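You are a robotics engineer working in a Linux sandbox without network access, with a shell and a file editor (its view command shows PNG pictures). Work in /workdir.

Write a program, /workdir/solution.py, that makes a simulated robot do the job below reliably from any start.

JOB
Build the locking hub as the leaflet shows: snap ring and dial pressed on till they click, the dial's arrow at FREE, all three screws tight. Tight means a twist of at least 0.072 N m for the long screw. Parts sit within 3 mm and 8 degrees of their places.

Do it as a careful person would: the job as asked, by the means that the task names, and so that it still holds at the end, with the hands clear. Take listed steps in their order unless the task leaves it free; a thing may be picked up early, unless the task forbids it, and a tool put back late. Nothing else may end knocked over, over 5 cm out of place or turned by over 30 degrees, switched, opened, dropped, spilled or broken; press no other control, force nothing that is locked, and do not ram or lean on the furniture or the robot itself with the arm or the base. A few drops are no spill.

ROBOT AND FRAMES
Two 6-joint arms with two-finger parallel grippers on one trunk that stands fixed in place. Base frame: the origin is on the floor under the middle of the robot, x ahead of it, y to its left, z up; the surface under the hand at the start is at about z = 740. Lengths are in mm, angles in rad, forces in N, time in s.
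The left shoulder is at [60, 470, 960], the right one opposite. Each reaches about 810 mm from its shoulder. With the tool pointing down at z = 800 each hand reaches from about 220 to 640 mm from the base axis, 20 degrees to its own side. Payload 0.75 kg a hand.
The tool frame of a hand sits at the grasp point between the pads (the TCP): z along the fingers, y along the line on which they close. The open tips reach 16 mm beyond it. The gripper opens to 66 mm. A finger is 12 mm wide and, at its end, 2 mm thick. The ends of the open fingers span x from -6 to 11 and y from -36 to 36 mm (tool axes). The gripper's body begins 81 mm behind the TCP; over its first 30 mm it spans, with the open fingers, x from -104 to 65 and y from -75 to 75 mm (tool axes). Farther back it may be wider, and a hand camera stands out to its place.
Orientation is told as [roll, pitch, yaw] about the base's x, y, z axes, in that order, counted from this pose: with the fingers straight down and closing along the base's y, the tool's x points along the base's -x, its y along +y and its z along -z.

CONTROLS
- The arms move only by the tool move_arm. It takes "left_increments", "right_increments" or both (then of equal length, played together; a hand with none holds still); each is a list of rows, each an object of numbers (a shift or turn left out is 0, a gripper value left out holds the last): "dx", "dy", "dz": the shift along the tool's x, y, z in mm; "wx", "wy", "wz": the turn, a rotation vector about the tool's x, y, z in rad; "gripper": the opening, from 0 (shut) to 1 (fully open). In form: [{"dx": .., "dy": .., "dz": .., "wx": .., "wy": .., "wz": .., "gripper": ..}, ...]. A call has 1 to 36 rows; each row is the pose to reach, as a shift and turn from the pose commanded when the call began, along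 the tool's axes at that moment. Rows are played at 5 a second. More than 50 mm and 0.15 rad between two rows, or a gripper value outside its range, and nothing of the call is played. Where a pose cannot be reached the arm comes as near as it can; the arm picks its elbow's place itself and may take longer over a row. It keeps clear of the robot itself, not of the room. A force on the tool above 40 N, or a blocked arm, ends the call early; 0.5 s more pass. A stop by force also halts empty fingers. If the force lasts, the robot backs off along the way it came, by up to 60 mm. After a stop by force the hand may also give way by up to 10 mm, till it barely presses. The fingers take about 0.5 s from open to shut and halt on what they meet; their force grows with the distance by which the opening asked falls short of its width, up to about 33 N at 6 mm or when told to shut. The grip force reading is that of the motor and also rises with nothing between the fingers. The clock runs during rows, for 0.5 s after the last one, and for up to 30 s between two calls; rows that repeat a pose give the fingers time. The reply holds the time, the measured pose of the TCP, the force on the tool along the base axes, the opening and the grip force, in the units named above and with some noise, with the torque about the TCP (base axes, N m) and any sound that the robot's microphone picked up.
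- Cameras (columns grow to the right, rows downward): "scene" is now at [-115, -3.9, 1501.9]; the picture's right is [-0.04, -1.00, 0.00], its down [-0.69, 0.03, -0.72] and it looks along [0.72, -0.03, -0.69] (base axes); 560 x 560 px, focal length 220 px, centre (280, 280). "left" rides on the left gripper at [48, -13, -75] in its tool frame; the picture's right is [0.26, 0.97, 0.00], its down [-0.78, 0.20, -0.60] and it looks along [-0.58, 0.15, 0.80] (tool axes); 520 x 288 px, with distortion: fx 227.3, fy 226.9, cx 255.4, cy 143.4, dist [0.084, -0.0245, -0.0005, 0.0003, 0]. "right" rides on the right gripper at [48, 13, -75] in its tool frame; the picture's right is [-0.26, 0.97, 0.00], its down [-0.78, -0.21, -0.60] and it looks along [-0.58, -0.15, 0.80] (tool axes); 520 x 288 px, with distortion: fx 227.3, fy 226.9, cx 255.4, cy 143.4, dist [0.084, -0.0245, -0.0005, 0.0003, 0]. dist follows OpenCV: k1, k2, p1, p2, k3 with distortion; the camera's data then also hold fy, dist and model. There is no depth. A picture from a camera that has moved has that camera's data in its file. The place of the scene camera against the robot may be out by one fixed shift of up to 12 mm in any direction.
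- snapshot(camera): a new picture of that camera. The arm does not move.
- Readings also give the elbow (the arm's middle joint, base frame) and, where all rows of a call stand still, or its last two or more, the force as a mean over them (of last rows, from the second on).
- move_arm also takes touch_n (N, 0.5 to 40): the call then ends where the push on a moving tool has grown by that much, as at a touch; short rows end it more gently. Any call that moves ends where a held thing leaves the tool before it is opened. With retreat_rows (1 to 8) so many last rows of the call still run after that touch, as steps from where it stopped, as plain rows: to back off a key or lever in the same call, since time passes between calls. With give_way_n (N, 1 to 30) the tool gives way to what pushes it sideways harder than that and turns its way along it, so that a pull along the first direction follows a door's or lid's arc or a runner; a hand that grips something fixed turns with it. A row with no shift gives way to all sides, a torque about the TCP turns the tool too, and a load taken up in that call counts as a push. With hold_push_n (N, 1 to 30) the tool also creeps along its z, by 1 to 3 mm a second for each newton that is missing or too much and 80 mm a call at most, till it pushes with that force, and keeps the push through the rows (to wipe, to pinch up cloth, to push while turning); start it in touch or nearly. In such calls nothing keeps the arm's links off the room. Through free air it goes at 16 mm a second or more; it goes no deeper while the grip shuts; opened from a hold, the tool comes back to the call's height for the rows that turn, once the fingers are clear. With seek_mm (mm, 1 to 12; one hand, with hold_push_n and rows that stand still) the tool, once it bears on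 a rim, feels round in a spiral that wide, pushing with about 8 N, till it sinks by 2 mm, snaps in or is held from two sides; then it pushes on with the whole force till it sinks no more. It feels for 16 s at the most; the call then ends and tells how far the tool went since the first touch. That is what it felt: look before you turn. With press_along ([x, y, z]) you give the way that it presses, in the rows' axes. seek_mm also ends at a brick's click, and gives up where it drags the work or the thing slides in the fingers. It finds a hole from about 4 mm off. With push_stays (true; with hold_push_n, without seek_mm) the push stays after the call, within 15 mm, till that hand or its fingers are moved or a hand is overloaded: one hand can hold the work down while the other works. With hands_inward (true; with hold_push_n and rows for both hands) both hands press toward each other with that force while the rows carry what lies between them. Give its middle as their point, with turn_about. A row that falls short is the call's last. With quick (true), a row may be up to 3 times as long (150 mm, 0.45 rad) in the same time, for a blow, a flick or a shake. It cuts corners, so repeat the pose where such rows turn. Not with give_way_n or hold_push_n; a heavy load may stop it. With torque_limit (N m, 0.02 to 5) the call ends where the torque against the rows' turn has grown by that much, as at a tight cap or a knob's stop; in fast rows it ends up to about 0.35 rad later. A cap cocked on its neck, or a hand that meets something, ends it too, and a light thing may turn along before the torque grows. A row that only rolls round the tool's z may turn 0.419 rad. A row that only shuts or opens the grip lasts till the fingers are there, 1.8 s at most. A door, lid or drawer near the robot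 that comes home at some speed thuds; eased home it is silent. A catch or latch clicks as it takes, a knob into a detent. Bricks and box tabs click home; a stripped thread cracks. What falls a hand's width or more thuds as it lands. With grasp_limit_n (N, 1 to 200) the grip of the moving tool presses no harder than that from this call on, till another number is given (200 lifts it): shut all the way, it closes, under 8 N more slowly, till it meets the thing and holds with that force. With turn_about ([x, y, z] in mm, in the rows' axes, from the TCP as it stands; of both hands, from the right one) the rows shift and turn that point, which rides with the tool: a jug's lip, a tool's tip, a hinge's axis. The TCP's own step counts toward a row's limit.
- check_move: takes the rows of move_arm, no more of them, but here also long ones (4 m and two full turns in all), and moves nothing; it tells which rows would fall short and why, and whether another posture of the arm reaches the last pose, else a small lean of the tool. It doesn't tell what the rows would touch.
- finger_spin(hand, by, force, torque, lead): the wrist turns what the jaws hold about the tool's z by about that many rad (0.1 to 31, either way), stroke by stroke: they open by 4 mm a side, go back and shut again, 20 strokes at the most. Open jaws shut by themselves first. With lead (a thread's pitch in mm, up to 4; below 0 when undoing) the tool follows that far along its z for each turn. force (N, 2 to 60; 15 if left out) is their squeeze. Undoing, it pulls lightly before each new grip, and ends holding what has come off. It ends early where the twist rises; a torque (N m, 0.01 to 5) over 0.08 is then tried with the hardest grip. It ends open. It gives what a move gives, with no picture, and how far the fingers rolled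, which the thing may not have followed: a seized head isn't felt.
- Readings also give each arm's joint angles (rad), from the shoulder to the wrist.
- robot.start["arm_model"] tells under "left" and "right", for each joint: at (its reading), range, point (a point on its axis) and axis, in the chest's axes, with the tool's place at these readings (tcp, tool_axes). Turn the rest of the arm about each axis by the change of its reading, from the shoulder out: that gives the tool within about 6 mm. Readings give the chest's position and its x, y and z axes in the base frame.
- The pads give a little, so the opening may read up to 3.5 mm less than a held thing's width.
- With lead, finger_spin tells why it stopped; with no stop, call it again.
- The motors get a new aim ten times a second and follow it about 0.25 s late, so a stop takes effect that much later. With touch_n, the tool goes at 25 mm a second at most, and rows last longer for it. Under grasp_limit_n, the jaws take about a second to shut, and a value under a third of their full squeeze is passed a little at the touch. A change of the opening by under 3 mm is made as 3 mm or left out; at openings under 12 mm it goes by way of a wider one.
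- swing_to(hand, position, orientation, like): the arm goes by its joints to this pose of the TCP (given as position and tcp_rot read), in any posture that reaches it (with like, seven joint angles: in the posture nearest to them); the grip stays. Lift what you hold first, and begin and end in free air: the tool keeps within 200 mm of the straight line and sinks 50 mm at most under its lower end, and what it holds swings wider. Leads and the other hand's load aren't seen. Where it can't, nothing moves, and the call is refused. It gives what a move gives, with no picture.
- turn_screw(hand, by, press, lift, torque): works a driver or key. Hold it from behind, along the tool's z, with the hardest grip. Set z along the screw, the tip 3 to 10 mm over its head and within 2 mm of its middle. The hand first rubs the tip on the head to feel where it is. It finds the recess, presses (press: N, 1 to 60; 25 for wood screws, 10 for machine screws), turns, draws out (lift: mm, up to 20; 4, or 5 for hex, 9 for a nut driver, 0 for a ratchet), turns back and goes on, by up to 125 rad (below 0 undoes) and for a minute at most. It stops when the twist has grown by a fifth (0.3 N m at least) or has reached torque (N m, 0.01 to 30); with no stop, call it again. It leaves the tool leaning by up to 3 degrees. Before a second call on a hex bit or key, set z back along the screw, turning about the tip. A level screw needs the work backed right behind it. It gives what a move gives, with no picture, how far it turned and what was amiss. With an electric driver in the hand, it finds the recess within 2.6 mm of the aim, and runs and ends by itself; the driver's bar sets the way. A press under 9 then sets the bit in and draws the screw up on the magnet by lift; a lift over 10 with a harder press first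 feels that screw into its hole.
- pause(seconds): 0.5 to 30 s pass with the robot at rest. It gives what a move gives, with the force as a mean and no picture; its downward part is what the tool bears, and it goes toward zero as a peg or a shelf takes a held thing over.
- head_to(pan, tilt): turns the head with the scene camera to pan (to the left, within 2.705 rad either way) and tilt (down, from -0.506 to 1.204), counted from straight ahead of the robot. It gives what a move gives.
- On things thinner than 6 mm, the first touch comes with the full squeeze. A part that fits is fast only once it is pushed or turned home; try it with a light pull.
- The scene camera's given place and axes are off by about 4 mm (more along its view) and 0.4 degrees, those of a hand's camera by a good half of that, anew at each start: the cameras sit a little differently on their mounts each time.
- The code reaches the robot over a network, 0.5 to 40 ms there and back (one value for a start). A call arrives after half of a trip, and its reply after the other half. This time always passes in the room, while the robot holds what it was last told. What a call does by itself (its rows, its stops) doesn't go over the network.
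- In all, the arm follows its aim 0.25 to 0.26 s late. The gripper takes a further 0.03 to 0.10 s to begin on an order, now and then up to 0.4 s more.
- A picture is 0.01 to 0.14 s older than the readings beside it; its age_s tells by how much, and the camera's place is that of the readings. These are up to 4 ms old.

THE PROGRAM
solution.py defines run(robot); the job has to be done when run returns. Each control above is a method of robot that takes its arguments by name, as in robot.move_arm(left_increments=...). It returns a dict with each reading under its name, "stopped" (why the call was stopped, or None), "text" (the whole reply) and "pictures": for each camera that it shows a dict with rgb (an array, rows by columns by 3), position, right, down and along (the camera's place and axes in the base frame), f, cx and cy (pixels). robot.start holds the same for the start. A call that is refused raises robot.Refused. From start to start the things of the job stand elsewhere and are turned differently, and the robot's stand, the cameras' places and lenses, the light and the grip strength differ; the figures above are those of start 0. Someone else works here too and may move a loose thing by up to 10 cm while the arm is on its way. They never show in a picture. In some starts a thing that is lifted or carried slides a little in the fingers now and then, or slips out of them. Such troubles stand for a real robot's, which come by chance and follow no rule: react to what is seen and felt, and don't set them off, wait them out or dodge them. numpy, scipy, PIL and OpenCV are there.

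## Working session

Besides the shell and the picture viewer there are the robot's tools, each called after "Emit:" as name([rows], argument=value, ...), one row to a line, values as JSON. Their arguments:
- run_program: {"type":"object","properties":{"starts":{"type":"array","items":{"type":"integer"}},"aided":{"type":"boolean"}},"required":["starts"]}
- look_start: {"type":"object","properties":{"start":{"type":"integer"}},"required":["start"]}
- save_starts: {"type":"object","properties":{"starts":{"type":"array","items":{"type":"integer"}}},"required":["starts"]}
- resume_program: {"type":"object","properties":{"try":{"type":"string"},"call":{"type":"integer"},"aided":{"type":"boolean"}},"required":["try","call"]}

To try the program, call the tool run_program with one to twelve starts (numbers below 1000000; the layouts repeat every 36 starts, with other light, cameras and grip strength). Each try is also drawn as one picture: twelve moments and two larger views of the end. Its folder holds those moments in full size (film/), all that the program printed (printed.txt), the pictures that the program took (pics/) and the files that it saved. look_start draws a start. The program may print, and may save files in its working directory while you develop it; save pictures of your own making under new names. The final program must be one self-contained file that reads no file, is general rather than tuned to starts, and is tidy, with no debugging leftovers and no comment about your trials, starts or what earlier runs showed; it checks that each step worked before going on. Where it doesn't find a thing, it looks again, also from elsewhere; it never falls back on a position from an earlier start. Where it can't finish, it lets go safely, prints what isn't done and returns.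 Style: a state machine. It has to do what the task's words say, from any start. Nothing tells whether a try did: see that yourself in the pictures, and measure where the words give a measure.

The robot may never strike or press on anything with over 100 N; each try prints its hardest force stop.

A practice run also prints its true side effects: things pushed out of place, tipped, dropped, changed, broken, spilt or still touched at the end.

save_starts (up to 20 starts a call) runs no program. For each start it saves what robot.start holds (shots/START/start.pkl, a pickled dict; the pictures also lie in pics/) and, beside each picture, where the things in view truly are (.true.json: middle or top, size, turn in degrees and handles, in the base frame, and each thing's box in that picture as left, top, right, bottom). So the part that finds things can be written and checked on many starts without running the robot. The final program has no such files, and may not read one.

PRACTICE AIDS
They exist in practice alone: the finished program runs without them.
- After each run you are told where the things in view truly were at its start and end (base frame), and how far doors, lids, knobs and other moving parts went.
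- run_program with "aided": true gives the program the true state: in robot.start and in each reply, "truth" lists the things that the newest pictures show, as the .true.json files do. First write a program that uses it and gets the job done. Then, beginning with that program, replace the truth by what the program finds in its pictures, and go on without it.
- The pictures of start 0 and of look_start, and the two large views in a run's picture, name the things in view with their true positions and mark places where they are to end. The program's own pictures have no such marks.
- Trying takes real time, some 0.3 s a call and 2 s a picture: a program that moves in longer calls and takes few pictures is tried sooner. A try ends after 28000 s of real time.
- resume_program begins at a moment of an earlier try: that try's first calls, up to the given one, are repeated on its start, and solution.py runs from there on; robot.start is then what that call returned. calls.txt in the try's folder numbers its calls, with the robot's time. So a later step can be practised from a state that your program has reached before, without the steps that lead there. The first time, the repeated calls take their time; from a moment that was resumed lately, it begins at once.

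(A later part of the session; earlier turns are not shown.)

```bash
cd /workdir && cat src/f_plan.py src/h_work.py tmp/dev.py b.sh d.sh tmp/env.py tmp/fv.py
```

```text
# ---------------------------------------------------------------- room and grips

HEADINGS = np.radians(np.arange(0, 360, 10))
LEANS = np.array([0.0, 0.1, 0.2, 0.28, 0.35, 0.42, 0.48, 0.54, 0.6, 0.66, 0.72, 0.78, 0.86, 0.94])
HOVER = 45.0

# Points on the hand, each with the room that it needs.
FINGER_POINTS = np.array([[x, y, 17.6 - s, 0.5 + 0.06 * s] for s in (0, 4, 9, 15, 23, 33, 45, 60, 80)
                          for x in np.linspace(-1.5 - 0.36 * s, 8.3 + 0.2 * s, 3)
                          for y in (0.09 * s, min(2 + 0.4 * s, 24.0))])
BODY_POINTS = np.array([[x, y, -81, 5] for x in (-30, 0, 30) for y in np.arange(-75, 76, 15)]
                       + [[x, y, z, 4] for x, z in ((57, -68), (70, -85)) for y in (-27, -13, 0, 13, 27)]
                       + [[x, y, -81, 5] for x in (-104, -80, -55) for y in (-30, 0, 30)], float)
PAD = np.array([[x, 0, 18.2 - 0.122 * (8.3 - x) - s] for s in np.arange(0, 9, 0.5)
                for x in np.linspace(-1.5 - 0.36 * s, 8.3 + 0.2 * s, 21)])


def hand_points(opening):
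    fingers = [np.c_[points, FINGER_POINTS[:, 3]] for points in on_fingers(FINGER_POINTS[:, :3], opening)]
    return np.vstack([*fingers, BODY_POINTS])


def block(T, top, radius=0.0, half=(0, 0)):
    """Something that stands on the table: a box with rounded corners, or a cylinder."""
    return np.array([T[0, 3], T[1, 3], yaw_of(T), half[0], half[1], radius, top])


def gaps(P, blocks):
    """The distances from points to blocks; below zero inside."""
    x, y, yaw, half_x, half_y, radius, top = np.array(blocks).T
    dx, dy = P[..., :1] - x, P[..., 1:2] - y
    u = abs(dx * np.cos(yaw) + dy * np.sin(yaw)) - half_x
    v = abs(dy * np.cos(yaw) - dx * np.sin(yaw)) - half_y
    side = np.hypot(np.maximum(u, 0), np.maximum(v, 0)) + np.minimum(np.maximum(u, v), 0) - radius
    over = P[..., 2:3] - top
    return np.hypot(np.maximum(side, 0), np.maximum(over, 0)) + np.minimum(np.maximum(side, over), 0)


def clearance(T, points, blocks):
    """The room that is left round the hand at poses T."""
    blocks = np.array(blocks)
    near = gaps(T[..., :3, 3].reshape(-1, 3), blocks).min(0)
    P = np.einsum("...ij,pj->...pi", T[..., :3, :3], points[:, :3]) + T[..., None, :3, 3]
    return (gaps(P, blocks[near <= max(160.0, near.min())]).min(-1) - points[:, 3]).min(-1)


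def grip_pose(part, heading, lean, side=1):
    """The tool's pose in a part's frame, with the lowest few millimetres of the pads on the part's sides."""
    pad = PAD @ tool_axes(0, lean).T
    lowest = pad[:, 2].min()
    middle = pad[pad[:, 2] < lowest + 4.0, 0].mean()
    return pose(rot_z(heading) @ [-middle, side * part.aside, part.low - lowest], tool_axes(heading, lean))


def raised(arm, T, level):
    """A pose over T at this height at least, drawn toward the shoulder as far as the reach needs."""
    T = shifted(T, UP * max(level - T[2, 3], 0))
    inward = polar(-2.0, arm.azimuth(T[:3, 3] - HAND * T[:3, 2]))
    while arm.stretch(T) > FULL_STRETCH + 2.0:
        T = shifted(T, inward)
    return T


def ease(arm, T, points, blocks):
    """How comfortable working poses are, from 0 up to 2, or -1 where they will not do."""
    slack = np.minimum(arm.slack(T), arm.slack(shifted(T, UP * HOVER)) + 3.0)
    room = np.full(slack.shape, -1.0)
    if (slack >= 0).any():
        room[slack >= 0] = clearance(T[slack >= 0], points, blocks)
    return np.where(room < 0, -1.0, np.sqrt(np.clip(slack / 28.0, 0, 1)) + np.sqrt(np.clip(room / 10.0, 0, 1)))


def viewpoints(arm, target, distance, blocks, leans=(0.0, 0.2, 0.4, 0.6, 0.8)):
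    """Poses from which the hand's camera sees a point just beyond the open fingers, with their headings."""
    sight = unit(np.array([-17.0, 0.0, 50.0]) - arm.mount[:3, 3])
    points, views = hand_points(OPENING), []
    for lean in leans:
        for turn in np.arange(-1.2, 1.21, 0.2):
            R = tool_axes(arm.azimuth(target) + turn, lean)
            T = pose(target - R @ (arm.mount[:3, 3] + distance * sight), R)
            if arm.slack(T) > 6 and clearance(T, points, blocks) > 12:
                views.append((turn, lean, T))
    return views


# ---------------------------------------------------------------- the worker

RESTING = np.array([6.0, 6.0, 1.2, 0.006, 0.006, 0.15])
OFFSET_DOUBT = np.array([0.03, 0.015, 0.02, 0.035, 0.04, 0.035, 8.0, 8.0, 5.0])


class Worker:
    """What is known of the bench, and the things that the hands can do on it."""

    def __init__(self, robot):
        self.robot = robot
        self.arms = [Arm(robot, "left"), Arm(robot, "right")]
        self.parts, self.fitted = list_parts(), []
        self.base, self.fixtures = None, []
        self.sightings = {arm.side: [] for arm in self.arms}

    # -- room

    def blocks(self, without=None):
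        """All that the hands have to keep clear of."""
        blocks = [block(pose([500, 0, 0]), TABLE, half=(900, 900)), *self.fixtures]
        if self.base is not None:
            blocks += [block(self.base, FLANGE - 18, half=(59, 71)), block(self.base, FLANGE, 48),
                       block(self.base, FLANGE + 33, 10)]
        for part in self.parts:
            if part is not without and part.pose is not None:
                hull = part.hull(part.pose)
                middle = hull.mean(0)
                blocks.append(block(pose(middle), hull[:, 2].max(), np.hypot(*(hull - middle)[:, :2].T).max()))
        return blocks

    def travel(self, arm, T, opening=None):
        """Takes a hand to a pose, over everything on the way."""
        points, blocks = hand_points(max(arm.width, opening or 0)), self.blocks(arm.held and arm.held.part)
        if arm.held:
            points = np.vstack([points, np.c_[arm.held.part.hull(arm.held.pose), np.full(24, 2.0)]])
        routes = []
        for level in (0, 840, 870, 900, 930, 970, 1010):
            up, over = raised(arm, arm.tool, level), raised(arm, T, level)
            across = arm.joint_path(arm.joints(up), arm.joints(over))
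            room = min(clearance(arm.true_pose(q), points, blocks) for q in across)
            ends = min(clearance(arm.tool, points, blocks), clearance(T, points, blocks))
            routes.append((min(room, 22.0 if level else ends + 5.0 if ends < 17 else 22.0), -level, up, across, over))
            if room >= 22.0:
                break
        _, _, up, across, over = max(routes, key=lambda route: route[:2])
        path = arm.line_path(arm.tool, up, 25.0) + across + arm.line_path(over, T, 20.0)
        if arm.follow(path, opening):
            raise Trouble("the hand met something on its way")

    def park(self, arm):
        self.travel(arm, pose([300, -400 * arm.sign, 980], tool_axes(0.2 * arm.sign, 0)))

    def use(self, arm):
        """Clears the other hand out of this one's way."""
        for other in self.arms:
            if other is not arm and (other.tool[1, 3] * -other.sign < 370 or other.tool[2, 3] < 940):
                self.park(other)

    # -- the base, and the arms' errors

    def calibrate(self, arm, fit, picture):
        """Takes one more sighting of the base into the estimate of an arm's errors."""
        doubt = np.linalg.inv(fit.information + np.diag([1e-3] * 3 + [0.1] * 3)) * 0.3
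        doubt += np.diag(np.square([0.25, 0.25, 0.3, 0.003, 0.003, 0.002]))
        sightings = self.sightings[arm.side]
        sightings.append((arm.q, arm.mount @ inv(picture.place) @ fit.pose, np.linalg.inv(np.linalg.cholesky(doubt))))

        def misses(offsets):
            arm.offsets = offsets
            return np.concatenate([offsets / OFFSET_DOUBT] + [scale @ untwist(inv(self.base) @ arm.true_pose(q) @ seen)
                                                              for q, seen, scale in sightings])

        arm.offsets = least_squares(misses, arm.offsets, x_scale=OFFSET_DOUBT, loss="soft_l1", f_scale=2.0).x
        arm.tool = arm.true_pose(arm.q)

    def study_base(self, arm):
        """Looks at the base from several sides, to learn how the arm's readings err."""
        self.use(arm)
        wishes = [(0.0, 0.0, 215), (0.0, 0.6, 150), (-0.8, 0.3, 150), (0.8, 0.3, 150), (0.0, 0.0, 140)]
        for turn, lean, distance in wishes:
            views = viewpoints(arm, self.base[:3, 3], distance, self.blocks())
            self.travel(arm, min(views, key=lambda v: abs(v[0] - turn) + 2 * abs(v[1] - lean))[2], OPENING)
            picture = arm.look()
            if self.sightings[arm.side]:
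                fit = spot(BASE, [picture], self.base, 8, [4, 4, 4, 0.03, 0.03, 0.03], tries=2)
            else:
                fit = spot(BASE, [picture], self.base, 45, [9, 9, 15, 0.08, 0.08, 0.1], tries=4)
                fit = Fit(BASE, [picture], fit.pose, [9, 9, 15, 0.08, 0.08, 0.1])
            say('base', arm.side, picture.index, round(fit.score, 2), untwist(inv(self.base) @ fit.pose))
            if fit.score > 0.55:
                self.calibrate(arm, fit, picture)
        say('offsets', arm.offsets * np.r_[[100] * 6, 1, 1, 1])
        if len(self.sightings[arm.side]) < 3:
            raise Trouble("the base is not seen clearly")


import pickle as _pk
np.set_printoptions(precision=2, suppress=True, linewidth=190)
LOG = []
class Rec:
    """dev wrapper: counts calls, keeps replies"""
    def __init__(s, robot, n=0):
        s._r = robot; s.n = n; s.start = robot.start; s.Refused = robot.Refused; s.truth = {}
    def __getattr__(s, name):
        if name.startswith('_'): raise AttributeError(name)
        f = getattr(s._r, name)
        def call(**kw):
            r = f(**kw); s.n += 1
            if r.get('truth'): s.truth = r['truth']
            if r.get('stopped'): print('  [%d] stopped: %s' % (s.n, r['stopped']))
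            return r
        return call
def extra(r):
    skip = ('t:', 'left_', 'right_', 'chest', 'head pan', 'right joints', 'left joints')
    return ' | '.join(l for l in r['text'].split('\n') if not l.startswith(skip))
_out = open('dbg.txt', 'w')
def say(*a):
    print(*a, file=_out); _out.flush()
PICS = []
_look = Arm.look
def look(self):
    raw = self.robot.snapshot; box = {}
    class R:
        def snapshot(s, **k):
            r = raw(**k); box['r'] = r; return r
    keep = self.robot; self.robot = R()
    try: p = _look(self)
    finally: self.robot = keep
    p.index = len(PICS)
    PICS.append(dict(side=self.side, pic=box['r']['pictures'][self.side], place=p.place.copy(), tool=self.tool.copy(), q=self.q.copy(), width=self.width,
                     truth=box['r'].get('truth'), call=keep.n, mount=self.mount.copy()))
    with open('pics.pkl', 'ab') as f: _pk.dump(PICS[-1], f)
    return p
Arm.look = look
MOVES = []
_follow = Arm.follow
def follow(self, path, opening=None, free=True, **o):
    q0 = self.q.copy(); r = _follow(self, path, opening, free, **o)
    with open('moves.pkl', 'ab') as f:
        _pk.dump(dict(side=self.side, q0=q0, goal=path[-1], q=self.q.copy(), way=self.way.copy(), n=len(path), free=free, stop=r, force=self.force, call=self.robot.n,
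                      err=self.tool[:3, 3] - self.true_pose(path[-1])[:3, 3], cmd=self.command.copy()), f)
    return r
Arm.follow = follow
import os, copy
BASES = {0:(497,-68),1:(440,142),2:(447,82),3:(497,-22),4:(497,-15),5:(490,-22),6:(555,37),7:(482,132),8:(444,35),9:(552,35),10:(502,87),11:(500,82),12:(447,-65),13:(505,-72)}
def tpose(t):
    return pose([*t['centre'][:2], t['foot_top_z'][0]], rot_z(np.radians(t['yaw']) + np.pi / 2))
def note_truth(w, truth):
    """dev: coarse places from the truth"""
    seen = {}
    for t in truth:
        n = t['name']
        if n in ('gear board', 'long screw holder', 'screwdriver holder', 'stubby screwdriver'): w.fx[n] = t
        else: seen.setdefault(n, []).append(t)
    for n, ts in seen.items():
        for t in ts:
            ps = [p for p in w.parts if p.name == n]
            if any(p.pose is not None and norm(p.pose[:2, 3] - t['centre'][:2]) < 20 for p in ps): continue
            for p in ps:
                if p.pose is None: p.pose = tpose(t); break
    F = []
    for n, t in w.fx.items():
        T = pose(t['centre'], rot_z(np.radians(t['yaw'])))
        if n == 'gear board': F += [block(T, 752, half=(100, 75))]
        elif n == 'long screw holder': F += [block(T, 792, half=(70, 15)), block(T, 750, half=(70, 30))]
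        elif n == 'screwdriver holder': F += [block(T, 780, half=(25, 25))]
        else: F += [block(T, t['foot_top_z'][1], 22)]
    w.fixtures = F
def checkpoint(w, tag):
    r = w.robot; w.robot = None
    for a in w.arms: a.robot = None
    _pk.dump((r.n, w.__dict__ | dict(arms=[dict(a.__dict__, held=a.held and dict(a.held.__dict__, part=w.parts.index(a.held.part))) for a in w.arms],
        parts=[p.pose for p in w.parts], fitted=[w.parts.index(p) for p in w.fitted])), open('ck_%s.pkl' % tag, 'wb'))
    w.robot = r
    for a in w.arms: a.robot = r
    say('CHECKPOINT', tag, 'call', r.n)
def restore(robot, path):
    n, d = _pk.load(open(path, 'rb')); robot.n = n
    w = Worker(robot)
    for p, T in zip(w.parts, d['parts']): p.pose = T
    for a, s in zip(w.arms, d['arms']):
        a.__dict__.update(s); a.robot = robot
        if s['held']: a.held = Hold.__new__(Hold); a.held.__dict__.update(s['held'], part=w.parts[s['held']['part']])
    w.__dict__.update({k: v for k, v in d.items() if k not in ('arms', 'parts', 'fitted', 'robot')}); w.fitted = [w.parts[k] for k in d['fitted']]
    return w
def true_of(robot, name, near=None, cam='scene'):
    ts = [t for t in robot.truth if t['name'] == name]
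    if near is not None: ts = sorted(ts, key=lambda t: norm(np.array(t['centre'][:2]) - near[:2]))[:1]
    return [(t['centre'], t['yaw'], t['tilt'], t['foot_top_z']) for t in ts]
#!/bin/bash
# dev build: ./b.sh tmp/xN.py
cd /workdir; cat src/*.py tmp/dev.py tmp/m1.py tmp/m2x.py tmp/m3.py "$@" > solution.py; python3 -m py_compile solution.py && echo built
#!/bin/bash
# last run's debug output
cd /workdir; cut -c1-${2:-250} $(ls -d runs/* | tail -${1:-1} | head -1)/dbg.txt
import sys,glob; sys.path.insert(0,'/workdir/tmp')
from show import *
for f in sorted(glob.glob('/workdir/src/*.py')): exec(compile(open(f).read(),f,'exec'))
np.set_printoptions(precision=2,suppress=True,linewidth=190)
exec(open('/workdir/tmp/vdraw.py').read())
def stream(path):
    out=[]
    with open(path,'rb') as f:
        while True:
            try: out.append(pickle.load(f))
            except EOFError: return out
def last_run(k=-1): return sorted(glob.glob('/workdir/runs/*'))[k]
def mk(e,block=True):
    p=Picture(e['pic'],e['place'])
    if block:
        for H in FINGER_HULLS:
            for V in on_fingers(H,e['width']): p.block(apply(e['tool'],V))
    return p
# view fits of a run: fv.py run [idx,...] [crop] [-n] ; centres on the last fitted thing of the picture
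exec(open('/workdir/tmp/env.py').read())
run=last_run() if sys.argv[1]=='-' else '/workdir/runs/'+sys.argv[1]
P=stream(run+'/pics.pkl'); F=stream(run+'/fits.pkl') if glob.glob(run+'/fits.pkl') else []
idx=[int(x) for x in sys.argv[2].split(',')] if len(sys.argv)>2 and sys.argv[2]!='all' else range(len(P))
crop=int(sys.argv[3]) if len(sys.argv)>3 else 200
parts=list_parts(); ims=[]; k=440; z=k/crop; last={}
for i in idx:
    p=mk(P[i]); im=cv2.resize((255*(p.rgb/255)**.7).astype('u1'),None,fx=z,fy=z,interpolation=cv2.INTER_CUBIC)
    c=apply(P[i]['tool'],[0,0,25])
    for j,kk,T in F:
        if j<=i and P[j]['side']==P[i]['side'] and (j==i or norm(P[j]['tool']-P[i]['tool'])<1): c=apply(T,[0,0,10])
        if j==i and '-n' not in sys.argv:
            sh=BASE if kk<0 else parts[kk].shape
            E=sh.outline(apply(inv(T),p.place[:3,3])); uv=p.project(apply(T,E[:,:3])); ok=p.clear(uv)
            for (u,v),o in zip((uv+.5)*z-.5,ok):
                if o: cv2.circle(im,(int(round(u)),int(round(v))),0 if kk<0 else 1,(255,0,255),-1)
    c=(p.project(c)*z).astype(int)
    x0=int(np.clip(c[0]-k//2,0,im.shape[1]-k)); y0=int(np.clip(c[1]-k//2,0,max(0,im.shape[0]-k)))
    im=im[y0:y0+k,x0:x0+k][::-1,::-1].copy(); cv2.putText(im,str(i),(4,16),0,0.6,(255,255,0),1,cv2.LINE_AA); ims.append(im)
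grid(ims,3)
```

```bash
cd /workdir && cat tmp/m1.py tmp/m2x.py
```

```text
class Hold:
    """A part in a hand, with its pose in the tool's frame."""

    def __init__(self, part, pose, width):
        self.part, self.pose, self.width = part, pose, width

PINCH = np.array([3.0, 0.0, 14.0])
IN_HAND = np.array([1.5, 0.4, 1.5, 0.015, 0.08, 0.03])
DEG = np.array([1, 1, 1, 57.3, 57.3, 57.3])

def note(picture, k, T):
    with open('fits.pkl', 'ab') as f: _pk.dump((picture.index, k, T), f)

def grips(part, leans=LEANS):
    return [(heading, lean, side) for lean in leans for heading in HEADINGS for side in ((1, -1) if part.aside else (1,))
            if abs(wrap(heading, np.pi)) >= part.avoid]

def direct(w, part, arms=None, leans=LEANS):
    blocks = w.blocks(part); best = []
    home = w.base @ part.home
    for arm in arms or w.arms:
        pts = hand_points(part.opening); pts2 = hand_points(part.span + 4)
        cache = {}
        def at_home(h, lean, side):
            key = (round(np.degrees(h)) % 360, lean, side)
            if key not in cache: cache[key] = ease(arm, home @ grip_pose(part, h, lean, side), pts2, blocks[:2] if part.loose_check else blocks)
            return cache[key]
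        for h, lean, side in grips(part, leans):
            G = grip_pose(part, h, lean, side)
            e1 = ease(arm, part.pose @ G, pts, blocks if not part.loose_pick else blocks[:1])
            if e1 < 0: continue
            period = part.period or np.radians(10)
            e2, turn = max((at_home(h + t, lean, side), t) for t in np.arange(0, 6.28, period))
            if e2 >= 0: best.append((min(e1, e2) + 0.3 * max(e1, e2) - 0.8 * lean ** 2, arm, G, turn, (h, lean, side, e1, e2)))
    best.sort(key=lambda b: -b[0])
    return best

def watch_pose(w, arm, R, target, distance=150.0):
    sight = unit(np.array([10.0, 0.0, 52.0]) - arm.mount[:3, 3])
    T = pose(target - R @ (arm.mount[:3, 3] + distance * sight), R)
    points, blocks = hand_points(OPENING), w.blocks()
    for _ in range(25):
        if clearance(T, points, blocks) > 7: break
        T = shifted(T, UP * 2 - 2 * R[:, 2])
    return T

def pick(w, arm, part, G):
    w.use(arm)
    T = part.pose @ G
    w.travel(arm, watch_pose(w, arm, T[:3, :3], apply(part.pose, [0, 0, part.height * 0.8]), 130 + part.radius), OPENING)
    picture = arm.look()
    fit = spot(part.shape, [picture], part.pose, 20, RESTING * [1, 1, 1.5, 1, 1, 1], 0.0)
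    if not part.period: fit.pose = fit.pose @ pose(R=rot_z(yaw_of(part.pose) - yaw_of(fit.pose)))
    note(picture, w.parts.index(part), fit.pose)
    say('pick', part.name, 'pic', picture.index, 'score %.2f' % fit.score, untwist(inv(part.pose) @ fit.pose) * DEG, 'at', fit.pose[:3, 3], 'truth', true_of(w.robot, part.name, part.pose[:3, 3]))
    part.pose = fit.pose
    T = part.pose @ G
    above = shifted(T, UP * (part.height - part.low + 14))
    arm.follow(arm.line_path(arm.tool, shifted(arm.tool, UP * max(above[2, 3] - arm.tool[2, 3], 0.1)), 10) + arm.line_path(shifted(arm.tool, UP * max(above[2, 3] - arm.tool[2, 3], 0.1)), above, 12.0), part.opening)
    arm.descend(T, PINCH)
    say('  miss', arm.miss(T, PINCH))
    before = arm.tool.copy()
    arm.grip(0, grasp_limit_n=part.squeeze)
    say('  width', arm.width, 'force', arm.reply[arm.side + '_finger_force'], 'moved', untwist(inv(before) @ arm.tool) * DEG)
    held = inv(arm.tool) @ part.pose
    held[1, 3] += (inv(G) @ [0, 0, part.low + 2, 1])[1] - apply(held, [0, 0, part.low + 2])[1]
    arm.held = Hold(part, held, arm.width); part.pose = None
    arm.line(shifted(arm.tool, UP * part.lift), 6.0)

def check(w, arm, picture=None, floor=None):
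    picture = picture or arm.look(); h = arm.held
    A = adjoint(inv(h.pose) @ pose(PINCH))
    doubt = A @ np.diag(IN_HAND ** 2) @ A.T
    doubt[5, 5] += 0.05 ** 2
    guess = arm.tool @ h.pose
    if floor is not None:
        row = np.r_[guess[2, :3], 0, 0, 0]
        gain = doubt @ row / (row @ doubt @ row + 0.15 ** 2)
        guess = guess @ twist(gain * (floor - guess[2, 3])); doubt = doubt - np.outer(gain, row @ doubt)
    starts = [A @ np.array([0, 0, dz, 0, t, 0]) for dz, t in ((0, 0), (0, .12), (0, -.12), (2.5, 0))]
    fit = best_fit(h.part.shape, [picture], guess, doubt, starts, (6, 4, 2))
    if not h.part.period: fit.pose = fit.pose @ pose(R=rot_z(-untwist(inv(guess) @ fit.pose)[5]))
    new = inv(arm.tool) @ fit.pose
    say('  hand pic', picture.index, 'score %.2f' % fit.score, 'seen', fit.seen, 'w', arm.width, 'moved', np.round(untwist(inv(h.pose) @ new) * DEG, 1),
        'at', np.round(fit.pose[:3, 3], 1), 'tilt %.1f' % np.degrees(tilt_of(fit.pose)), 'yaw %.1f' % np.degrees(yaw_of(fit.pose)), 'truth', true_of(w.robot, h.part.name, fit.pose[:3, 3]))
    note(picture, w.parts.index(h.part), fit.pose)
    h.pose = new
    return picture

def assembly(w):
    names = [p.name for p in w.fitted]
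    tubes = list(BASE.tubes) + [tube(p.radius, p.home[2, 3], p.home[2, 3] + p.height - 0.3, centre=p.home[:2, 3]) for p in w.fitted]
    edges = [*PLATE_EDGES]
    if 'hub body' not in names:
        edges += [*FLANGE_EDGES, *holes(4.3, 0, PIN_ANGLES[names.count('dowel pin'):])]
    elif 'hub cover' not in names: edges += BODY_EDGES
    else: edges += [e + np.r_[0, 0, w.parts[9].home[2, 3], [0] * 9] for e in COVER_EDGES]
    return Shape(edges, tubes)

def sight(w, arm, touching=False):
    h = arm.held; part = h.part
    picture = arm.look(); mask = picture.blocked.copy()
    picture.block(part.hull(arm.tool @ h.pose), 4)
    fit = Fit(assembly(w), [picture], w.base, [1.5, 1.5, 1.0, 0.005, 0.005, 0.005], (5, 3, 2))
    say('  base score %.2f' % fit.score, 'seen', fit.seen, np.round(untwist(inv(w.base) @ fit.pose) * DEG, 1))
    note(picture, -1, fit.pose)
    picture.blocked = mask
    check(w, arm, picture, apply(fit.pose, [*part.home[:2, 3], part.entry])[2] if touching else None)
    return fit.pose

def hover(w, arm, goal, within=0.8):
    h = arm.held; part = h.part; tip = h.pose[:3, 3]
    T = shifted(goal, UP * (part.entry - part.home[2, 3])) @ inv(h.pose)
    for k in range(4):
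        if k or arm.miss(T, tip)[2] < 8: arm.line(shifted(T, UP * 15), 7.0)
        for z in (9, 3.5): arm.line(shifted(T, UP * z), 7.0)
        miss = arm.miss(T, tip)
        if norm(miss[:2]) < within + 0.15 * k: break
    say('  hover', k, miss @ rot_z(arm.azimuth(goal[:3, 3])))

def lower(w, arm, goal, most, until=-2.0):
    h = arm.held; part = h.part; tip = h.pose[:3, 3]; T = goal @ inv(h.pose); az = rot_z(arm.azimuth(goal[:3, 3]))
    height, push = arm.miss(T, tip)[2], 0.0
    while height > until and push <= most:
        if push: r = arm.press(shifted(T, UP * (height - 1.0)), tip, -UP * push, rows=2)
        else: r = arm.line(shifted(T, UP * (height - 5.0)), 3.0, free=False)
        before, miss = height, arm.miss(T, tip); height = miss[2]
        say('    push %.0f' % push, 'lat', miss[:2] @ az[:2, :2], 'z %.1f' % (height + part.home[2, 3]), 'rot', np.round(np.degrees(rot_log(arm.tool[:3, :3] @ T[:3, :3].T)), 1), 'F', np.round(arm.force @ az), 'w', arm.width, extra(arm.reply)[:80])
        if r: break
        push = max(push - 3.0, 0.0) if before - height > (0.7 if push else 2.5) else push + 3.0
    return height

def rise(w, arm, by):
    arm.press(arm.tool, PINCH, [0, 0, 0], rows=2)
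    arm.line(shifted(arm.tool, UP * by), 6.0)

def insert(w, arm, turn, most=6.0, until=-2.0):
    h = arm.held; part = h.part
    home = part.home @ pose(R=rot_z(turn)); gap = part.entry - part.home[2, 3]
    w.travel(arm, shifted(w.base @ home, UP * (gap + 14)) @ inv(h.pose))
    base = sight(w, arm)
    if part.radius < 5:
        beside = shifted(base @ home, np.cross(UP, unit(part.home[:3, 3] * [1, 1, 0])) * 9 - unit(part.home[:3, 3] * [1, 1, 0]) * 2)
        hover(w, arm, beside, 2.0); lower(w, arm, beside, 0.0, gap - 4)
        base = sight(w, arm, True); rise(w, arm, 12)
    for attempt in range(4):
        hover(w, arm, base @ home)
        height = lower(w, arm, base @ home, most, until)
        if height < gap - 3: break
        base = sight(w, arm, part.radius < 5); rise(w, arm, 12)
    return base @ home

def release(w, arm, goal, spare=6):
    h = arm.held; part = h.part
    arm.press(arm.tool, PINCH, [0, 0, 0], rows=2)
    arm.grip(min(arm.width + spare, OPENING), 4); arm.held = None
    part.pose = goal; w.fitted.append(part)
    arm.line(shifted(arm.tool, UP * max(25, 812 - arm.tool[2, 3] + 18)), 7.0)
    verify(w, arm, part, goal)

def verify(w, arm, part, goal):
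    w.travel(arm, watch_pose(w, arm, arm.tool[:3, :3], apply(goal, [0, 0, part.height]), 130 + part.radius), OPENING)
    picture = arm.look()
    fit = best_fit(part.shape, [picture], goal, [0.5, 0.5, 6, 0.03, 0.03, 0.1], [[0, 0, z, 0, 0, 0] for z in (-8, -4, 0, 4, 8)], (5, 3, 2))
    note(picture, w.parts.index(part), fit.pose)
    say('  after pic', picture.index, 'score %.2f' % fit.score, np.round(untwist(inv(goal) @ fit.pose) * DEG, 1), 'truth', true_of(w.robot, part.name, goal[:3, 3]), 'goal', goal[:3, 3])

def prep(w):
    for p in w.parts:
        p.loose_check = p.name != 'dowel pin'
        p.loose_pick = p.name in ('long screw',)
        p.lift = 50 if p.name == 'long screw' else 24

def do(w, k, most=6.0, until=-2.0, arms=None, leans=LEANS):
    part = w.parts[k]
    plans = direct(w, part, arms, leans)
    _, arm, G, turn, info = plans[0]
    say('PLAN', part.name, arm.side, np.array(info), round(turn, 2), len(plans))
    pick(w, arm, part, G)
    goal = insert(w, arm, turn, most, until)
    check(w, arm)
    release(w, arm, goal)
    checkpoint(w, 'p%d' % k)

HAND_HULLS = [np.array([[x, y, z] for x in (-30, 30) for y in (-75, 75) for z in (-81, -110)], float),
              np.array([[x, y, z] for x, z in ((57, -68), (70, -85), (30, -100), (30, -60)) for y in (-27, 27)], float),
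              np.array([[x, y, z] for x in (-104, -40) for y in (-30, 30) for z in (-81, -110)], float)]

def other_of(w, arm): return w.arms[1 - w.arms.index(arm)]

def post(w, arm, T):
    """other hand as an observer of the hub while `arm` works at pose T"""
    eye = other_of(w, arm)
    target = apply(w.base, [0, 0, 25])
    hand = apply(T, hand_points(OPENING)[:, :3]); hand = np.vstack([hand, hand + UP * 70])
    best = None
    for distance in (215, 235, 260):
        for turn, lean, V in viewpoints(eye, target, distance, w.blocks(), (0.15, 0.3, 0.45, 0.6, 0.75)):
            P = apply(V, hand_points(OPENING)[::2, :3])
            room = np.linalg.norm(P[:, None] - hand[::2], axis=2).min()
            cross = abs(np.sin(yaw_of(V @ pose(R=TOOL_DOWN)) - yaw_of(T @ pose(R=TOOL_DOWN))))
            E = apply(V, eye.mount[:3, 3]); foot = apply(w.base, [*arm.held.part.home[:2, 3], arm.held.part.entry + 3])
            hid = arm.held.part.radius < 5 and gaps(foot + unit(E - foot) * np.arange(15, 60, 5)[:, None], [block(w.base, FLANGE + 33, 12)]).min() < 6
            merit = -2.0 * hid + min(room, 75) / 15 + 2 * cross - abs(lean - 0.55) - 0.4 * abs(turn) - distance / 80
            if best is None or merit > best[0]: best = (merit, V, room, turn, lean, distance)
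    say('  post', eye.side, np.array(best[2:]))
    w.travel(eye, best[1], OPENING)

def located(w, a, arm):
    """picture from hand a, placed by the hub's own edges"""
    picture = a.look()
    if a is not arm:
        for hull in FINGER_HULLS:
            for points in on_fingers(hull, arm.width): picture.block(apply(arm.tool, points))
        for hull in HAND_HULLS: picture.block(apply(arm.tool, hull))
    mask = picture.blocked.copy()
    if arm.held: picture.block(arm.held.part.hull(arm.tool @ arm.held.pose), 4)
    fit = Fit(assembly(w), [picture], w.base, [1.5, 1.5, 1.0, 0.005, 0.005, 0.005], (5, 3, 2))
    say('  base', a.side, 'pic', picture.index, 'score %.2f' % fit.score, 'seen', fit.seen, np.round(untwist(inv(w.base) @ fit.pose) * DEG, 1))
    note(picture, -1, fit.pose)
    picture.blocked = mask; picture.raw = picture.place
    picture.place = w.base @ inv(fit.pose) @ picture.place
    return picture, fit.pose

def among(shape, tubes, T):
    """shape at pose T (in the base's frame) hidden by the base's tubes too"""
    moved = [np.r_[apply(inv(T), [t[0], t[1], T[2, 3]])[:2], t[2:4], t[4:] - T[2, 3]] for t in tubes]
    return Shape([shape.edges], shape.tubes + moved, shape.cylinders, shape.rims)

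def sight(w, arm, touching=False):
    h = arm.held; part = h.part
    own, base = located(w, arm, arm); side, _ = located(w, other_of(w, arm), arm)
    tool = own.place @ inv(arm.mount)
    A = adjoint(inv(h.pose) @ pose(PINCH))
    doubt = A @ np.diag(np.array([2.5, 0.4, 2.5, 0.015, 0.1, 0.03]) ** 2) @ A.T; doubt[5, 5] += 0.05 ** 2
    guess = tool @ h.pose
    starts = [A @ np.array([dx, 0, dz, 0, t, 0]) for dx, dz, t in ((0, 0, 0), (0, 0, .12), (0, 0, -.12), (-1.5, 3, 0), (1.5, -3, 0))]
    fit = best_fit(among(part.shape, assembly(w).tubes, inv(w.base) @ guess), [own, side], guess, doubt, starts, (5, 3, 2))
    if not part.period: fit.pose = fit.pose @ pose(R=rot_z(-untwist(inv(guess) @ fit.pose)[5]))
    new = inv(tool) @ fit.pose
    for p in (own, side): note(p, w.parts.index(part), p.raw @ inv(p.place) @ fit.pose)
    say('  hand score %.2f' % fit.score, 'seen', fit.seen, 'w', arm.width, 'moved', np.round(untwist(inv(h.pose) @ new) * DEG, 1),
        'rel', np.round((inv(w.base) @ fit.pose)[:3, 3], 1), 'tilt %.1f' % np.degrees(tilt_of(fit.pose)), 'yaw %.1f' % np.degrees(yaw_of(fit.pose)), 'truth', true_of(w.robot, part.name, fit.pose[:3, 3]))
    h.pose = new
    return base

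def insert(w, arm, turn, most=6.0, until=-2.0):
    h = arm.held; part = h.part
    home = part.home @ pose(R=rot_z(turn)); gap = part.entry - part.home[2, 3]
    T = shifted(w.base @ home, UP * (gap + 14)) @ inv(h.pose)
    w.travel(arm, T); post(w, arm, T)
    base = sight(w, arm)
    for attempt in range(4):
        hover(w, arm, base @ home)
        height = lower(w, arm, base @ home, most, until)
        base = sight(w, arm)
        height = arm.miss(base @ home @ inv(h.pose), h.pose[:3, 3])[2]
        if height < gap - (1.5 if part.radius < 5 else 3): break
        rise(w, arm, 12)
    return base @ home

def verify(w, arm, part, goal):
    w.travel(arm, watch_pose(w, arm, arm.tool[:3, :3], apply(goal, [0, 0, part.height]), 130 + part.radius), OPENING)
    w.fitted.remove(part)
    pics = [located(w, a, arm)[0] for a in w.arms]
    goal = w.base @ part.home @ pose(R=rot_z(yaw_of(goal) - yaw_of(w.base)))
    fit = best_fit(among(part.shape, assembly(w).tubes, inv(w.base) @ goal), pics, goal, [2, 2, 8, 0.05, 0.05, 0.1], [[0, 0, z, 0, 0, 0] for z in (-12, -8, -4, 0, 4, 8)], (5, 3, 2))
    w.fitted.append(part)
    for p in pics: note(p, w.parts.index(part), p.raw @ inv(p.place) @ fit.pose)
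    say('  after score %.2f' % fit.score, 'rel', np.round(untwist(inv(w.base) @ fit.pose) * DEG, 1), 'truth', true_of(w.robot, part.name, goal[:3, 3]))
    return fit.pose

def do(w, k, most=6.0, until=-2.0, arms=None, leans=LEANS):
    part = w.parts[k]
    plans = direct(w, part, arms, leans)
    _, arm, G, turn, info = plans[0]
    say('PLAN', part.name, arm.side, np.array(info), round(turn, 2), len(plans))
    pick(w, arm, part, G)
    goal = insert(w, arm, turn, most, until)
    release(w, arm, goal)
    checkpoint(w, 'p%d' % k)
    return arm

TIP = np.array([7.5, 0, 18.0])
def poke(w, arm, point, R, forces, name, tip=TIP, opening=0):
    T = pose(point - R @ tip, R)
    w.travel(arm, shifted(T, UP * 20), opening)
    arm.descend(shifted(T, UP * 5), tip)
    az = rot_z(arm.azimuth(point))
    arm.line(T, 3.0, free=False)
    for f in forces:
        r = arm.press(shifted(T, UP * (arm.miss(T, tip)[2] - 1.0)), tip, -UP * f, rows=2); reply = arm.reply
        other_of(w, arm).look()
        say('   poke', f, arm.miss(T, tip) @ az, 'F', np.round(arm.force @ az), true_of(w.robot, name, point), extra(reply)[:100])
        if r: break
    rise(w, arm, 25)
```

```bash
cd /workdir && cat tmp/m3.py tmp/x11.py tmp/x10.py; cat tmp/db.py; cat tmp/tune.py
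```

```text
def all_grips(part):
    sides = (1, -1) if part.aside else (1,)
    G = np.array([[grip_pose(part, h, lean, side) for side in sides for lean in LEANS] for h in HEADINGS])
    worth = np.where(abs(wrap(HEADINGS, np.pi)) >= part.avoid, 0.0, -9.0)[:, None] - 0.5 * np.tile(LEANS, len(sides)) ** 2
    return G, worth

def spots(w, part, blocks):
    """free places on the table: the roomiest near each of a few handy points"""
    grid = np.array([[x, y, TABLE + 1] for x in range(270, 521, 15) for y in range(-450, 451, 15)], float)
    room = gaps(grid, blocks[1:]).min(1) - part.radius
    out = []
    for wish in ((320, 0), (360, 0), (340, 80), (340, -80), (380, 220), (380, -220), (330, 380), (330, -380)):
        merit = np.where(room > 14, np.minimum(room, 45) - 0.3 * np.hypot(*(grid[:, :2] - wish).T), -1e9)
        out.append(int(merit.argmax()))
    return [pose([*grid[k, :2], TABLE]) for k in sorted(set(out))]

def route(w, part):
    G, worth = all_grips(part); blocks = w.blocks(part); n = len(HEADINGS)
    def table(T, opening, blocks): return np.array([ease(arm, T @ G, hand_points(opening), blocks) for arm in w.arms])
    def turns(E): return np.array([np.roll(E, -k, 1) for k in range(n)])
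    def value(A, B): 
        low = np.minimum(A, B); return np.where(low < 0, -9, low + 0.15 * np.maximum(A, B) + worth)
    here = table(part.pose, part.opening, blocks[:1] if part.loose_pick else blocks)
    step = max(1, round(part.period / HEADINGS[1]))
    homes = turns(table(w.base @ part.home, part.span + 4, blocks[:2] if part.loose_check else blocks))[::step]
    def move(v, goal):
        k, a, h, j = np.unravel_index(v.argmax(), v.shape)
        return w.arms[a], G[h, j], goal(k), (np.degrees(HEADINGS[h]), LEANS[j % len(LEANS)], j // len(LEANS), v.max())
    v = value(here, homes)
    options = [(v.max(), 1, move(v, lambda k: k * step * HEADINGS[1]))]
    if v.max() < 1.5:
        home = homes.max(0); places = spots(w, part, blocks)
        tables = [turns(table(T, part.opening, blocks)) for T in places]
        last = [value(S, home).max((1, 2, 3)) for S in tables]
        for T, S, end in zip(places, tables, last):
            first = value(here, S)
            after = np.array([max(np.minimum(value(A, S2).max((1, 2, 3)), e2).max() for S2, e2 in ((S, end), max(zip(tables, last), key=lambda t: t[1].max()))) for A in S])
            for moves, onward in ((2, end), (3, after)):
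                total = np.minimum(first, onward[:, None, None, None]) + 0.1 * (first + onward[:, None, None, None] - 4)
                options.append((total.max() - 0.35 * (moves - 1), moves, move(total, lambda k: T @ pose(R=rot_z(HEADINGS[k])))))
    return max(options, key=lambda o: o[0])

def pick(w, arm, part, G):
    w.use(arm)
    T = part.pose @ G; top = apply(part.pose, [0, 0, part.height * 0.8])
    views = [watch_pose(w, arm, T[:3, :3], top + s * 50 * T[:3, 1], 135 + part.radius) for s in (1, -1)]
    w.travel(arm, raised(arm, max(views, key=lambda V: min(arm.slack(V), 10) - V[2, 3]), 0), OPENING)
    first = arm.look()
    fit = spot(part.shape, [first], part.pose, 20, RESTING * [1, 1, 1.5, 1, 1, 1], 0.0)
    note(first, w.parts.index(part), fit.pose)
    if not part.period: fit.pose = fit.pose @ pose(R=rot_z(yaw_of(part.pose) - yaw_of(fit.pose)))
    say('pick', part.name, 'pic', first.index, 'score %.2f' % fit.score, untwist(inv(part.pose) @ fit.pose) * DEG, 'at', fit.pose[:3, 3], 'truth', true_of(w.robot, part.name, part.pose[:3, 3]))
    part.pose = fit.pose
    above = shifted(part.pose @ G, UP * (part.height - part.low + 14))
    up = raised(arm, arm.tool, above[2, 3] + 1)
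    arm.follow(arm.line_path(arm.tool, up, 10) + arm.line_path(up, above, 12.0), OPENING)
    second = arm.look()
    fit = Fit(part.shape, [first, second], part.pose, [3, 3, 3, 0.01, 0.01, 0.1], (6, 4, 2))
    if not part.period: fit.pose = fit.pose @ pose(R=rot_z(yaw_of(part.pose) - yaw_of(fit.pose)))
    note(second, w.parts.index(part), fit.pose)
    say('   second', 'pic', second.index, 'score %.2f' % fit.score, untwist(inv(part.pose) @ fit.pose) * DEG, 'at', fit.pose[:3, 3])
    part.pose = fit.pose
    T = part.pose @ G
    arm.grip(part.opening, 1)
    arm.descend(T, PINCH)
    say('  miss', arm.miss(T, PINCH))
    before = arm.tool.copy()
    arm.grip(0, grasp_limit_n=part.squeeze)
    say('  width', arm.width, 'force', arm.reply[arm.side + '_finger_force'], 'moved', untwist(inv(before) @ arm.tool) * DEG)
    held = inv(arm.tool) @ part.pose
    held[1, 3] += (inv(G) @ [0, 0, part.low + 2, 1])[1] - apply(held, [0, 0, part.low + 2])[1]
    arm.held = Hold(part, held, arm.width); part.pose = None
    arm.line(shifted(arm.tool, UP * part.lift), 6.0)
    check(w, arm)

def put_down(w, arm, T):
    h = arm.held; part = h.part
    w.travel(arm, shifted(T, UP * 20) @ inv(h.pose)); check(w, arm)
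    arm.descend(shifted(T, UP * 5) @ inv(h.pose), h.pose[:3, 3], 2.0, 2)
    lower(w, arm, T, 3.0, -6.0)
    arm.press(arm.tool, PINCH, [0, 0, 0], rows=2)
    part.pose = pose([*(arm.tool @ h.pose)[:2, 3], TABLE], rot_z(yaw_of(arm.tool @ h.pose)))
    arm.grip(part.opening, 4); arm.held = None
    arm.line(shifted(arm.tool, UP * (part.height - part.low + 16)), 7.0)

def fetch(w, k):
    part = w.parts[k]
    for _ in range(4):
        worth, moves, (arm, G, goal, info) = route(w, part)
        say('PLAN', part.name, arm.side, 'moves', moves, round(worth, 2), np.array(info), goal if moves == 1 else (goal[:2, 3], round(np.degrees(yaw_of(goal)))))
        pick(w, arm, part, G)
        if moves == 1: return arm, goal
        put_down(w, arm, goal)

def do(w, k, most=6.0, until=-2.0):
    arm, turn = fetch(w, k)
    checkpoint(w, 'h%d' % k)
    goal = insert(w, arm, turn, most, until)
    checkpoint(w, 'i%d' % k)
    release(w, arm, goal)
    checkpoint(w, 'p%d' % k)
    return arm

def shove(w, arm, forces, name, peek=True):
    T = arm.tool.copy(); az = rot_z(arm.azimuth(T[:3, 3]))
    for f in forces:
        r = arm.press(shifted(T, UP * (arm.miss(T, PINCH)[2] - 1.0)), PINCH, -UP * f, rows=2); reply = arm.reply
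        if peek: arm.look()
        say('   shove', f, arm.miss(T, PINCH) @ az, 'F', np.round(arm.force @ az), arm.width, true_of(w.robot, name, T[:3, 3]) if peek else '', extra(reply)[:100])
        if r: break

def do_pin(w, k):
    part = w.parts[k]
    arm, turn = fetch(w, k)
    goal = insert(w, arm, turn, 6.0)
    shove(w, arm, (8, 10, 12, 13, 13), part.name, False)
    release(w, arm, goal)
    top = true_of(w.robot, part.name, part.pose[:3, 3])[0][3][1]
    poke(w, arm, np.r_[part.pose[:2, 3], top], arm.tool[:3, :3], (0, 8, 15, 20, 24, 28), part.name)
    verify(w, arm, part, part.pose)
    checkpoint(w, 'p%d' % k)

def insert(w, arm, turn, most=6.0, until=-2.0, engage=4.0):
    h = arm.held; part = h.part
    home = part.home @ pose(R=rot_z(turn)); gap = part.entry - part.home[2, 3]
    T = shifted(w.base @ home, UP * (gap + (26 if part.name == 'hub body' else 14))) @ inv(h.pose)
    w.travel(arm, T); post(w, arm, T)
    base = sight(w, arm)
    for attempt in range(4):
        hover(w, arm, base @ home)
        lower(w, arm, base @ home, 3.0, gap - engage - 1)
        base = sight(w, arm)
        off = untwist(inv(base @ home) @ arm.tool @ h.pose)
        say('  engaged?', off * DEG)
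        if off[2] < gap - engage / 2 and norm(off[:2]) < 1.6 and norm(off[3:5]) < 0.1: break
        rise(w, arm, 12)
    lower(w, arm, base @ home, most, until)
    return base @ home
import itertools
TURNS=[np.array(v,float) for v in itertools.product((-1,0,1),repeat=3)]
def lead_in(arm,T,tip,h,ang,least=np.array([4,18,15,12,15])*1e-3):
    q=arm.joints(T); c=apply(T,tip); best=None
    for v in TURNS:
        R=rot_exp(unit(v)*ang); S=pose(c+UP*h+R@(T[:3,3]-c),R@T[:3,:3])
        if arm.stretch(S)>602: continue
        d=q-arm.joints(S); m=np.minimum(abs(d[:5])/least,1.3); m=m.min()+0.2*m.mean()
        if best is None or m>best[0]: best=(m,d)
    return best
def run(robot):
    robot=Rec(robot); rng=np.random.default_rng(2); out=[]
    tip=np.array([12.,0,30])
    modes={'a':(14,0.03,2,0),'b':(14,0.03,1,0),'c':(14,0.03,4,0),'d':(22,0.05,2,0),'e':(14,0.0,2,0)}
    for side in ('left','right'):
        arm=Arm(robot,side); s=arm.sign
        for k in range(7):
            while True:
                p=np.array([rng.uniform(420,590),rng.uniform(-330,-100)*s if k%3==1 else -s*rng.uniform(-40,110),rng.uniform(880,900)])
                T=pose(p,tool_axes(arm.azimuth(p)+rng.uniform(-.7,.7),rng.uniform(0.1,0.7)))
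                if 8<arm.slack(T)<45 and arm.slack(shifted(T,UP*40))>0: break
            arm.follow(arm.joint_path(arm.q,arm.joints(shifted(T,UP*20))))
            for mode,(h,ang,rows,_) in modes.items():
                m,d=lead_in(arm,T,tip,h,ang); bias=FRICTION*np.sign(d); errs=[]; dq=[]
                for rep in range(5):
                    G=shifted(T,UP*(-5 if rep==4 else 0)); g=arm.joints(G); start=arm.joints(T)-d+bias-2*FRICTION*np.sign(d)
                    arm.play([arm.nominal(start)]*3+[arm.nominal(start+(g+bias-start)*(i+1)/rows) for i in range(rows)]+[arm.nominal(g+bias)]*1)
                    errs.append(arm.miss(G,tip)); dq.append(arm.q-g); bias=bias-(arm.q-g)*(1 if rep==0 else 0.6)
                out.append((side,mode,np.array(errs)@rot_z(arm.azimuth(p)),np.array(dq),m,d,bias,arm.stretch(T)))
            arm.goal=arm.q.copy()
        arm.follow(arm.joint_path(arm.q,arm.joints(pose([300,-400*s,980],tool_axes(.2*s,0)))))
    _pk.dump(out,open('fr.pkl','wb'))
    for mode in modes:
        E=np.array([o[2] for o in out if o[1]==mode]); Q=np.array([o[3] for o in out if o[1]==mode])*1e3
        say(mode,modes[mode],'m',np.mean([o[4] for o in out if o[1]==mode])); say(np.c_[np.sqrt((E**2).mean(0)),np.sqrt((Q**2).mean(0))])
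def run(robot):
    robot=Rec(robot); w=restore(robot,'/workdir/runs/027_start9/ck_p5.pkl'); prep(w)
    do(w,6,3.0)
    do(w,7,3.0,-12)
import json,glob,numpy as np
def layout(n):
    out=[]
    for s in (n,n+36):
        for f in sorted(glob.glob(f'/workdir/shots/{s}/pics/*.true.json')):
            d=json.load(open(f))
            for t in (d if isinstance(d,list) else d['things']):
                if not any(o['name']==t['name'] and np.hypot(*(np.array(o['centre'][:2])-t['centre'][:2]))<15 for o in out): out.append(t)
    return out
if __name__=='__main__':
    import collections
    for n in range(20):
        L=layout(n); c=collections.Counter(t['name'] for t in L)
        want={'dowel pin':2,'bronze thrust washer':1,'drive gear':1,'return spring':1,'hub body':1,'clutch ring':1,'nylon cam':1,'hub cover':1,'snap ring':1,'long screw':3,'hub dial':1,'gear board':1,'long screw holder':1,'screwdriver holder':1,'stubby screwdriver':1}
        miss={k:v-c[k] for k,v in want.items() if c[k]!=v}
        far=[]
        for t in L:
            if t['name'] in list(want)[:11]:
                x,y,z=t['centre']; d=min(np.hypot(x-60,y-470),np.hypot(x-60,y+470))
                if d>635 or t['tilt']>3: far.append('%s(%d,%d,%d d%d t%d)'%(t['name'].split()[-1],x,y,t['foot_top_z'][0],d,t['tilt']))
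        print(n,'missing',{k.split()[-1] if 'driver h' not in k else 'dh':v for k,v in miss.items()},' '.join(far))
# tune.py: fit shape dimensions on logged pictures.  cases = [(run, pic, part index)]
exec(open('/workdir/tmp/env.py').read())
_c={}
def case(run,i,k,adj=(0,0,0,0,0,0)):
    run=glob.glob('/workdir/runs/%03d_*'%run)[0]
    if run not in _c: _c[run]=stream(run+'/pics.pkl'),stream(run+'/fits.pkl')
    P,F=_c[run]; T=[T for j,kk,T in F if j==i and kk==k][-1]
    p=mk(P[i]); return [p,T@twist(np.array(adj,float))]
def refit(sh,cases,doubt=(3,3,3,.1,.1,.05),starts=((0,0,0),(0,0,2.5),(0,0,-2.5),(2,0,2),(-2,0,2),(0,2,2),(0,-2,2))):
    out=[]
    for c in cases:
        f=best_fit(sh,[c[0]],c[1],doubt,[[*s,0,0,0] for s in starts],(5,3,2)); c[1]=f.pose; out.append(f.score)
    return np.array(out)
def tune(make,x,cases,step=0.25,rounds=3,doubt=(3,3,3,.1,.1,.05)):
    x=np.array(x,float)
    def sc(x): 
        sh=make(*x); return np.mean([Fit(sh,[p],T,doubt,(2,2)).score for p,T in cases])
    for r in range(rounds):
        refit(make(*x),cases,doubt); base=sc(x)
        for k in range(len(x)):
            for d in (step,-step):
                moved=False
                while True:
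                    y=x.copy(); y[k]+=d; v=sc(y)
                    if v>base+1e-4: x,base,moved=y,v,True
                    else: break
                if moved: break
        step*=0.6
    print('dims',x,'scores',refit(make(*x),cases,doubt)); return x
def show(sh,cases,crop=130,k=330,cols=4,zc=3):
    ims=[]; z=k/crop
    for p,T in cases:
        im=cv2.resize((255*(p.rgb/255)**.7).astype('u1'),None,fx=z,fy=z,interpolation=cv2.INTER_CUBIC)
        E=sh.outline(apply(inv(T),p.place[:3,3])); uv=p.project(apply(T,E[:,:3])); w=find_edges(p,inv(p.place)@T,E,2); 
        for (u,v),o,t,wt in zip((uv+.5)*z-.5,p.clear(uv),w[0],w[2]):
            if o: cv2.circle(im,(int(round(u)),int(round(v))),1,(255,0,255) if wt>0 and norm((t+.5)*z-.5-[u,v])<z else (0,255,255),-1)
        c=(p.project(apply(T,[0,0,zc]))*z).astype(int); x0=int(np.clip(c[0]-k//2,0,im.shape[1]-k)); y0=int(np.clip(c[1]-k//2,0,max(0,im.shape[0]-k)))
        ims.append(im[y0:y0+k,x0:x0+k][::-1,::-1].copy())
    return ims
```

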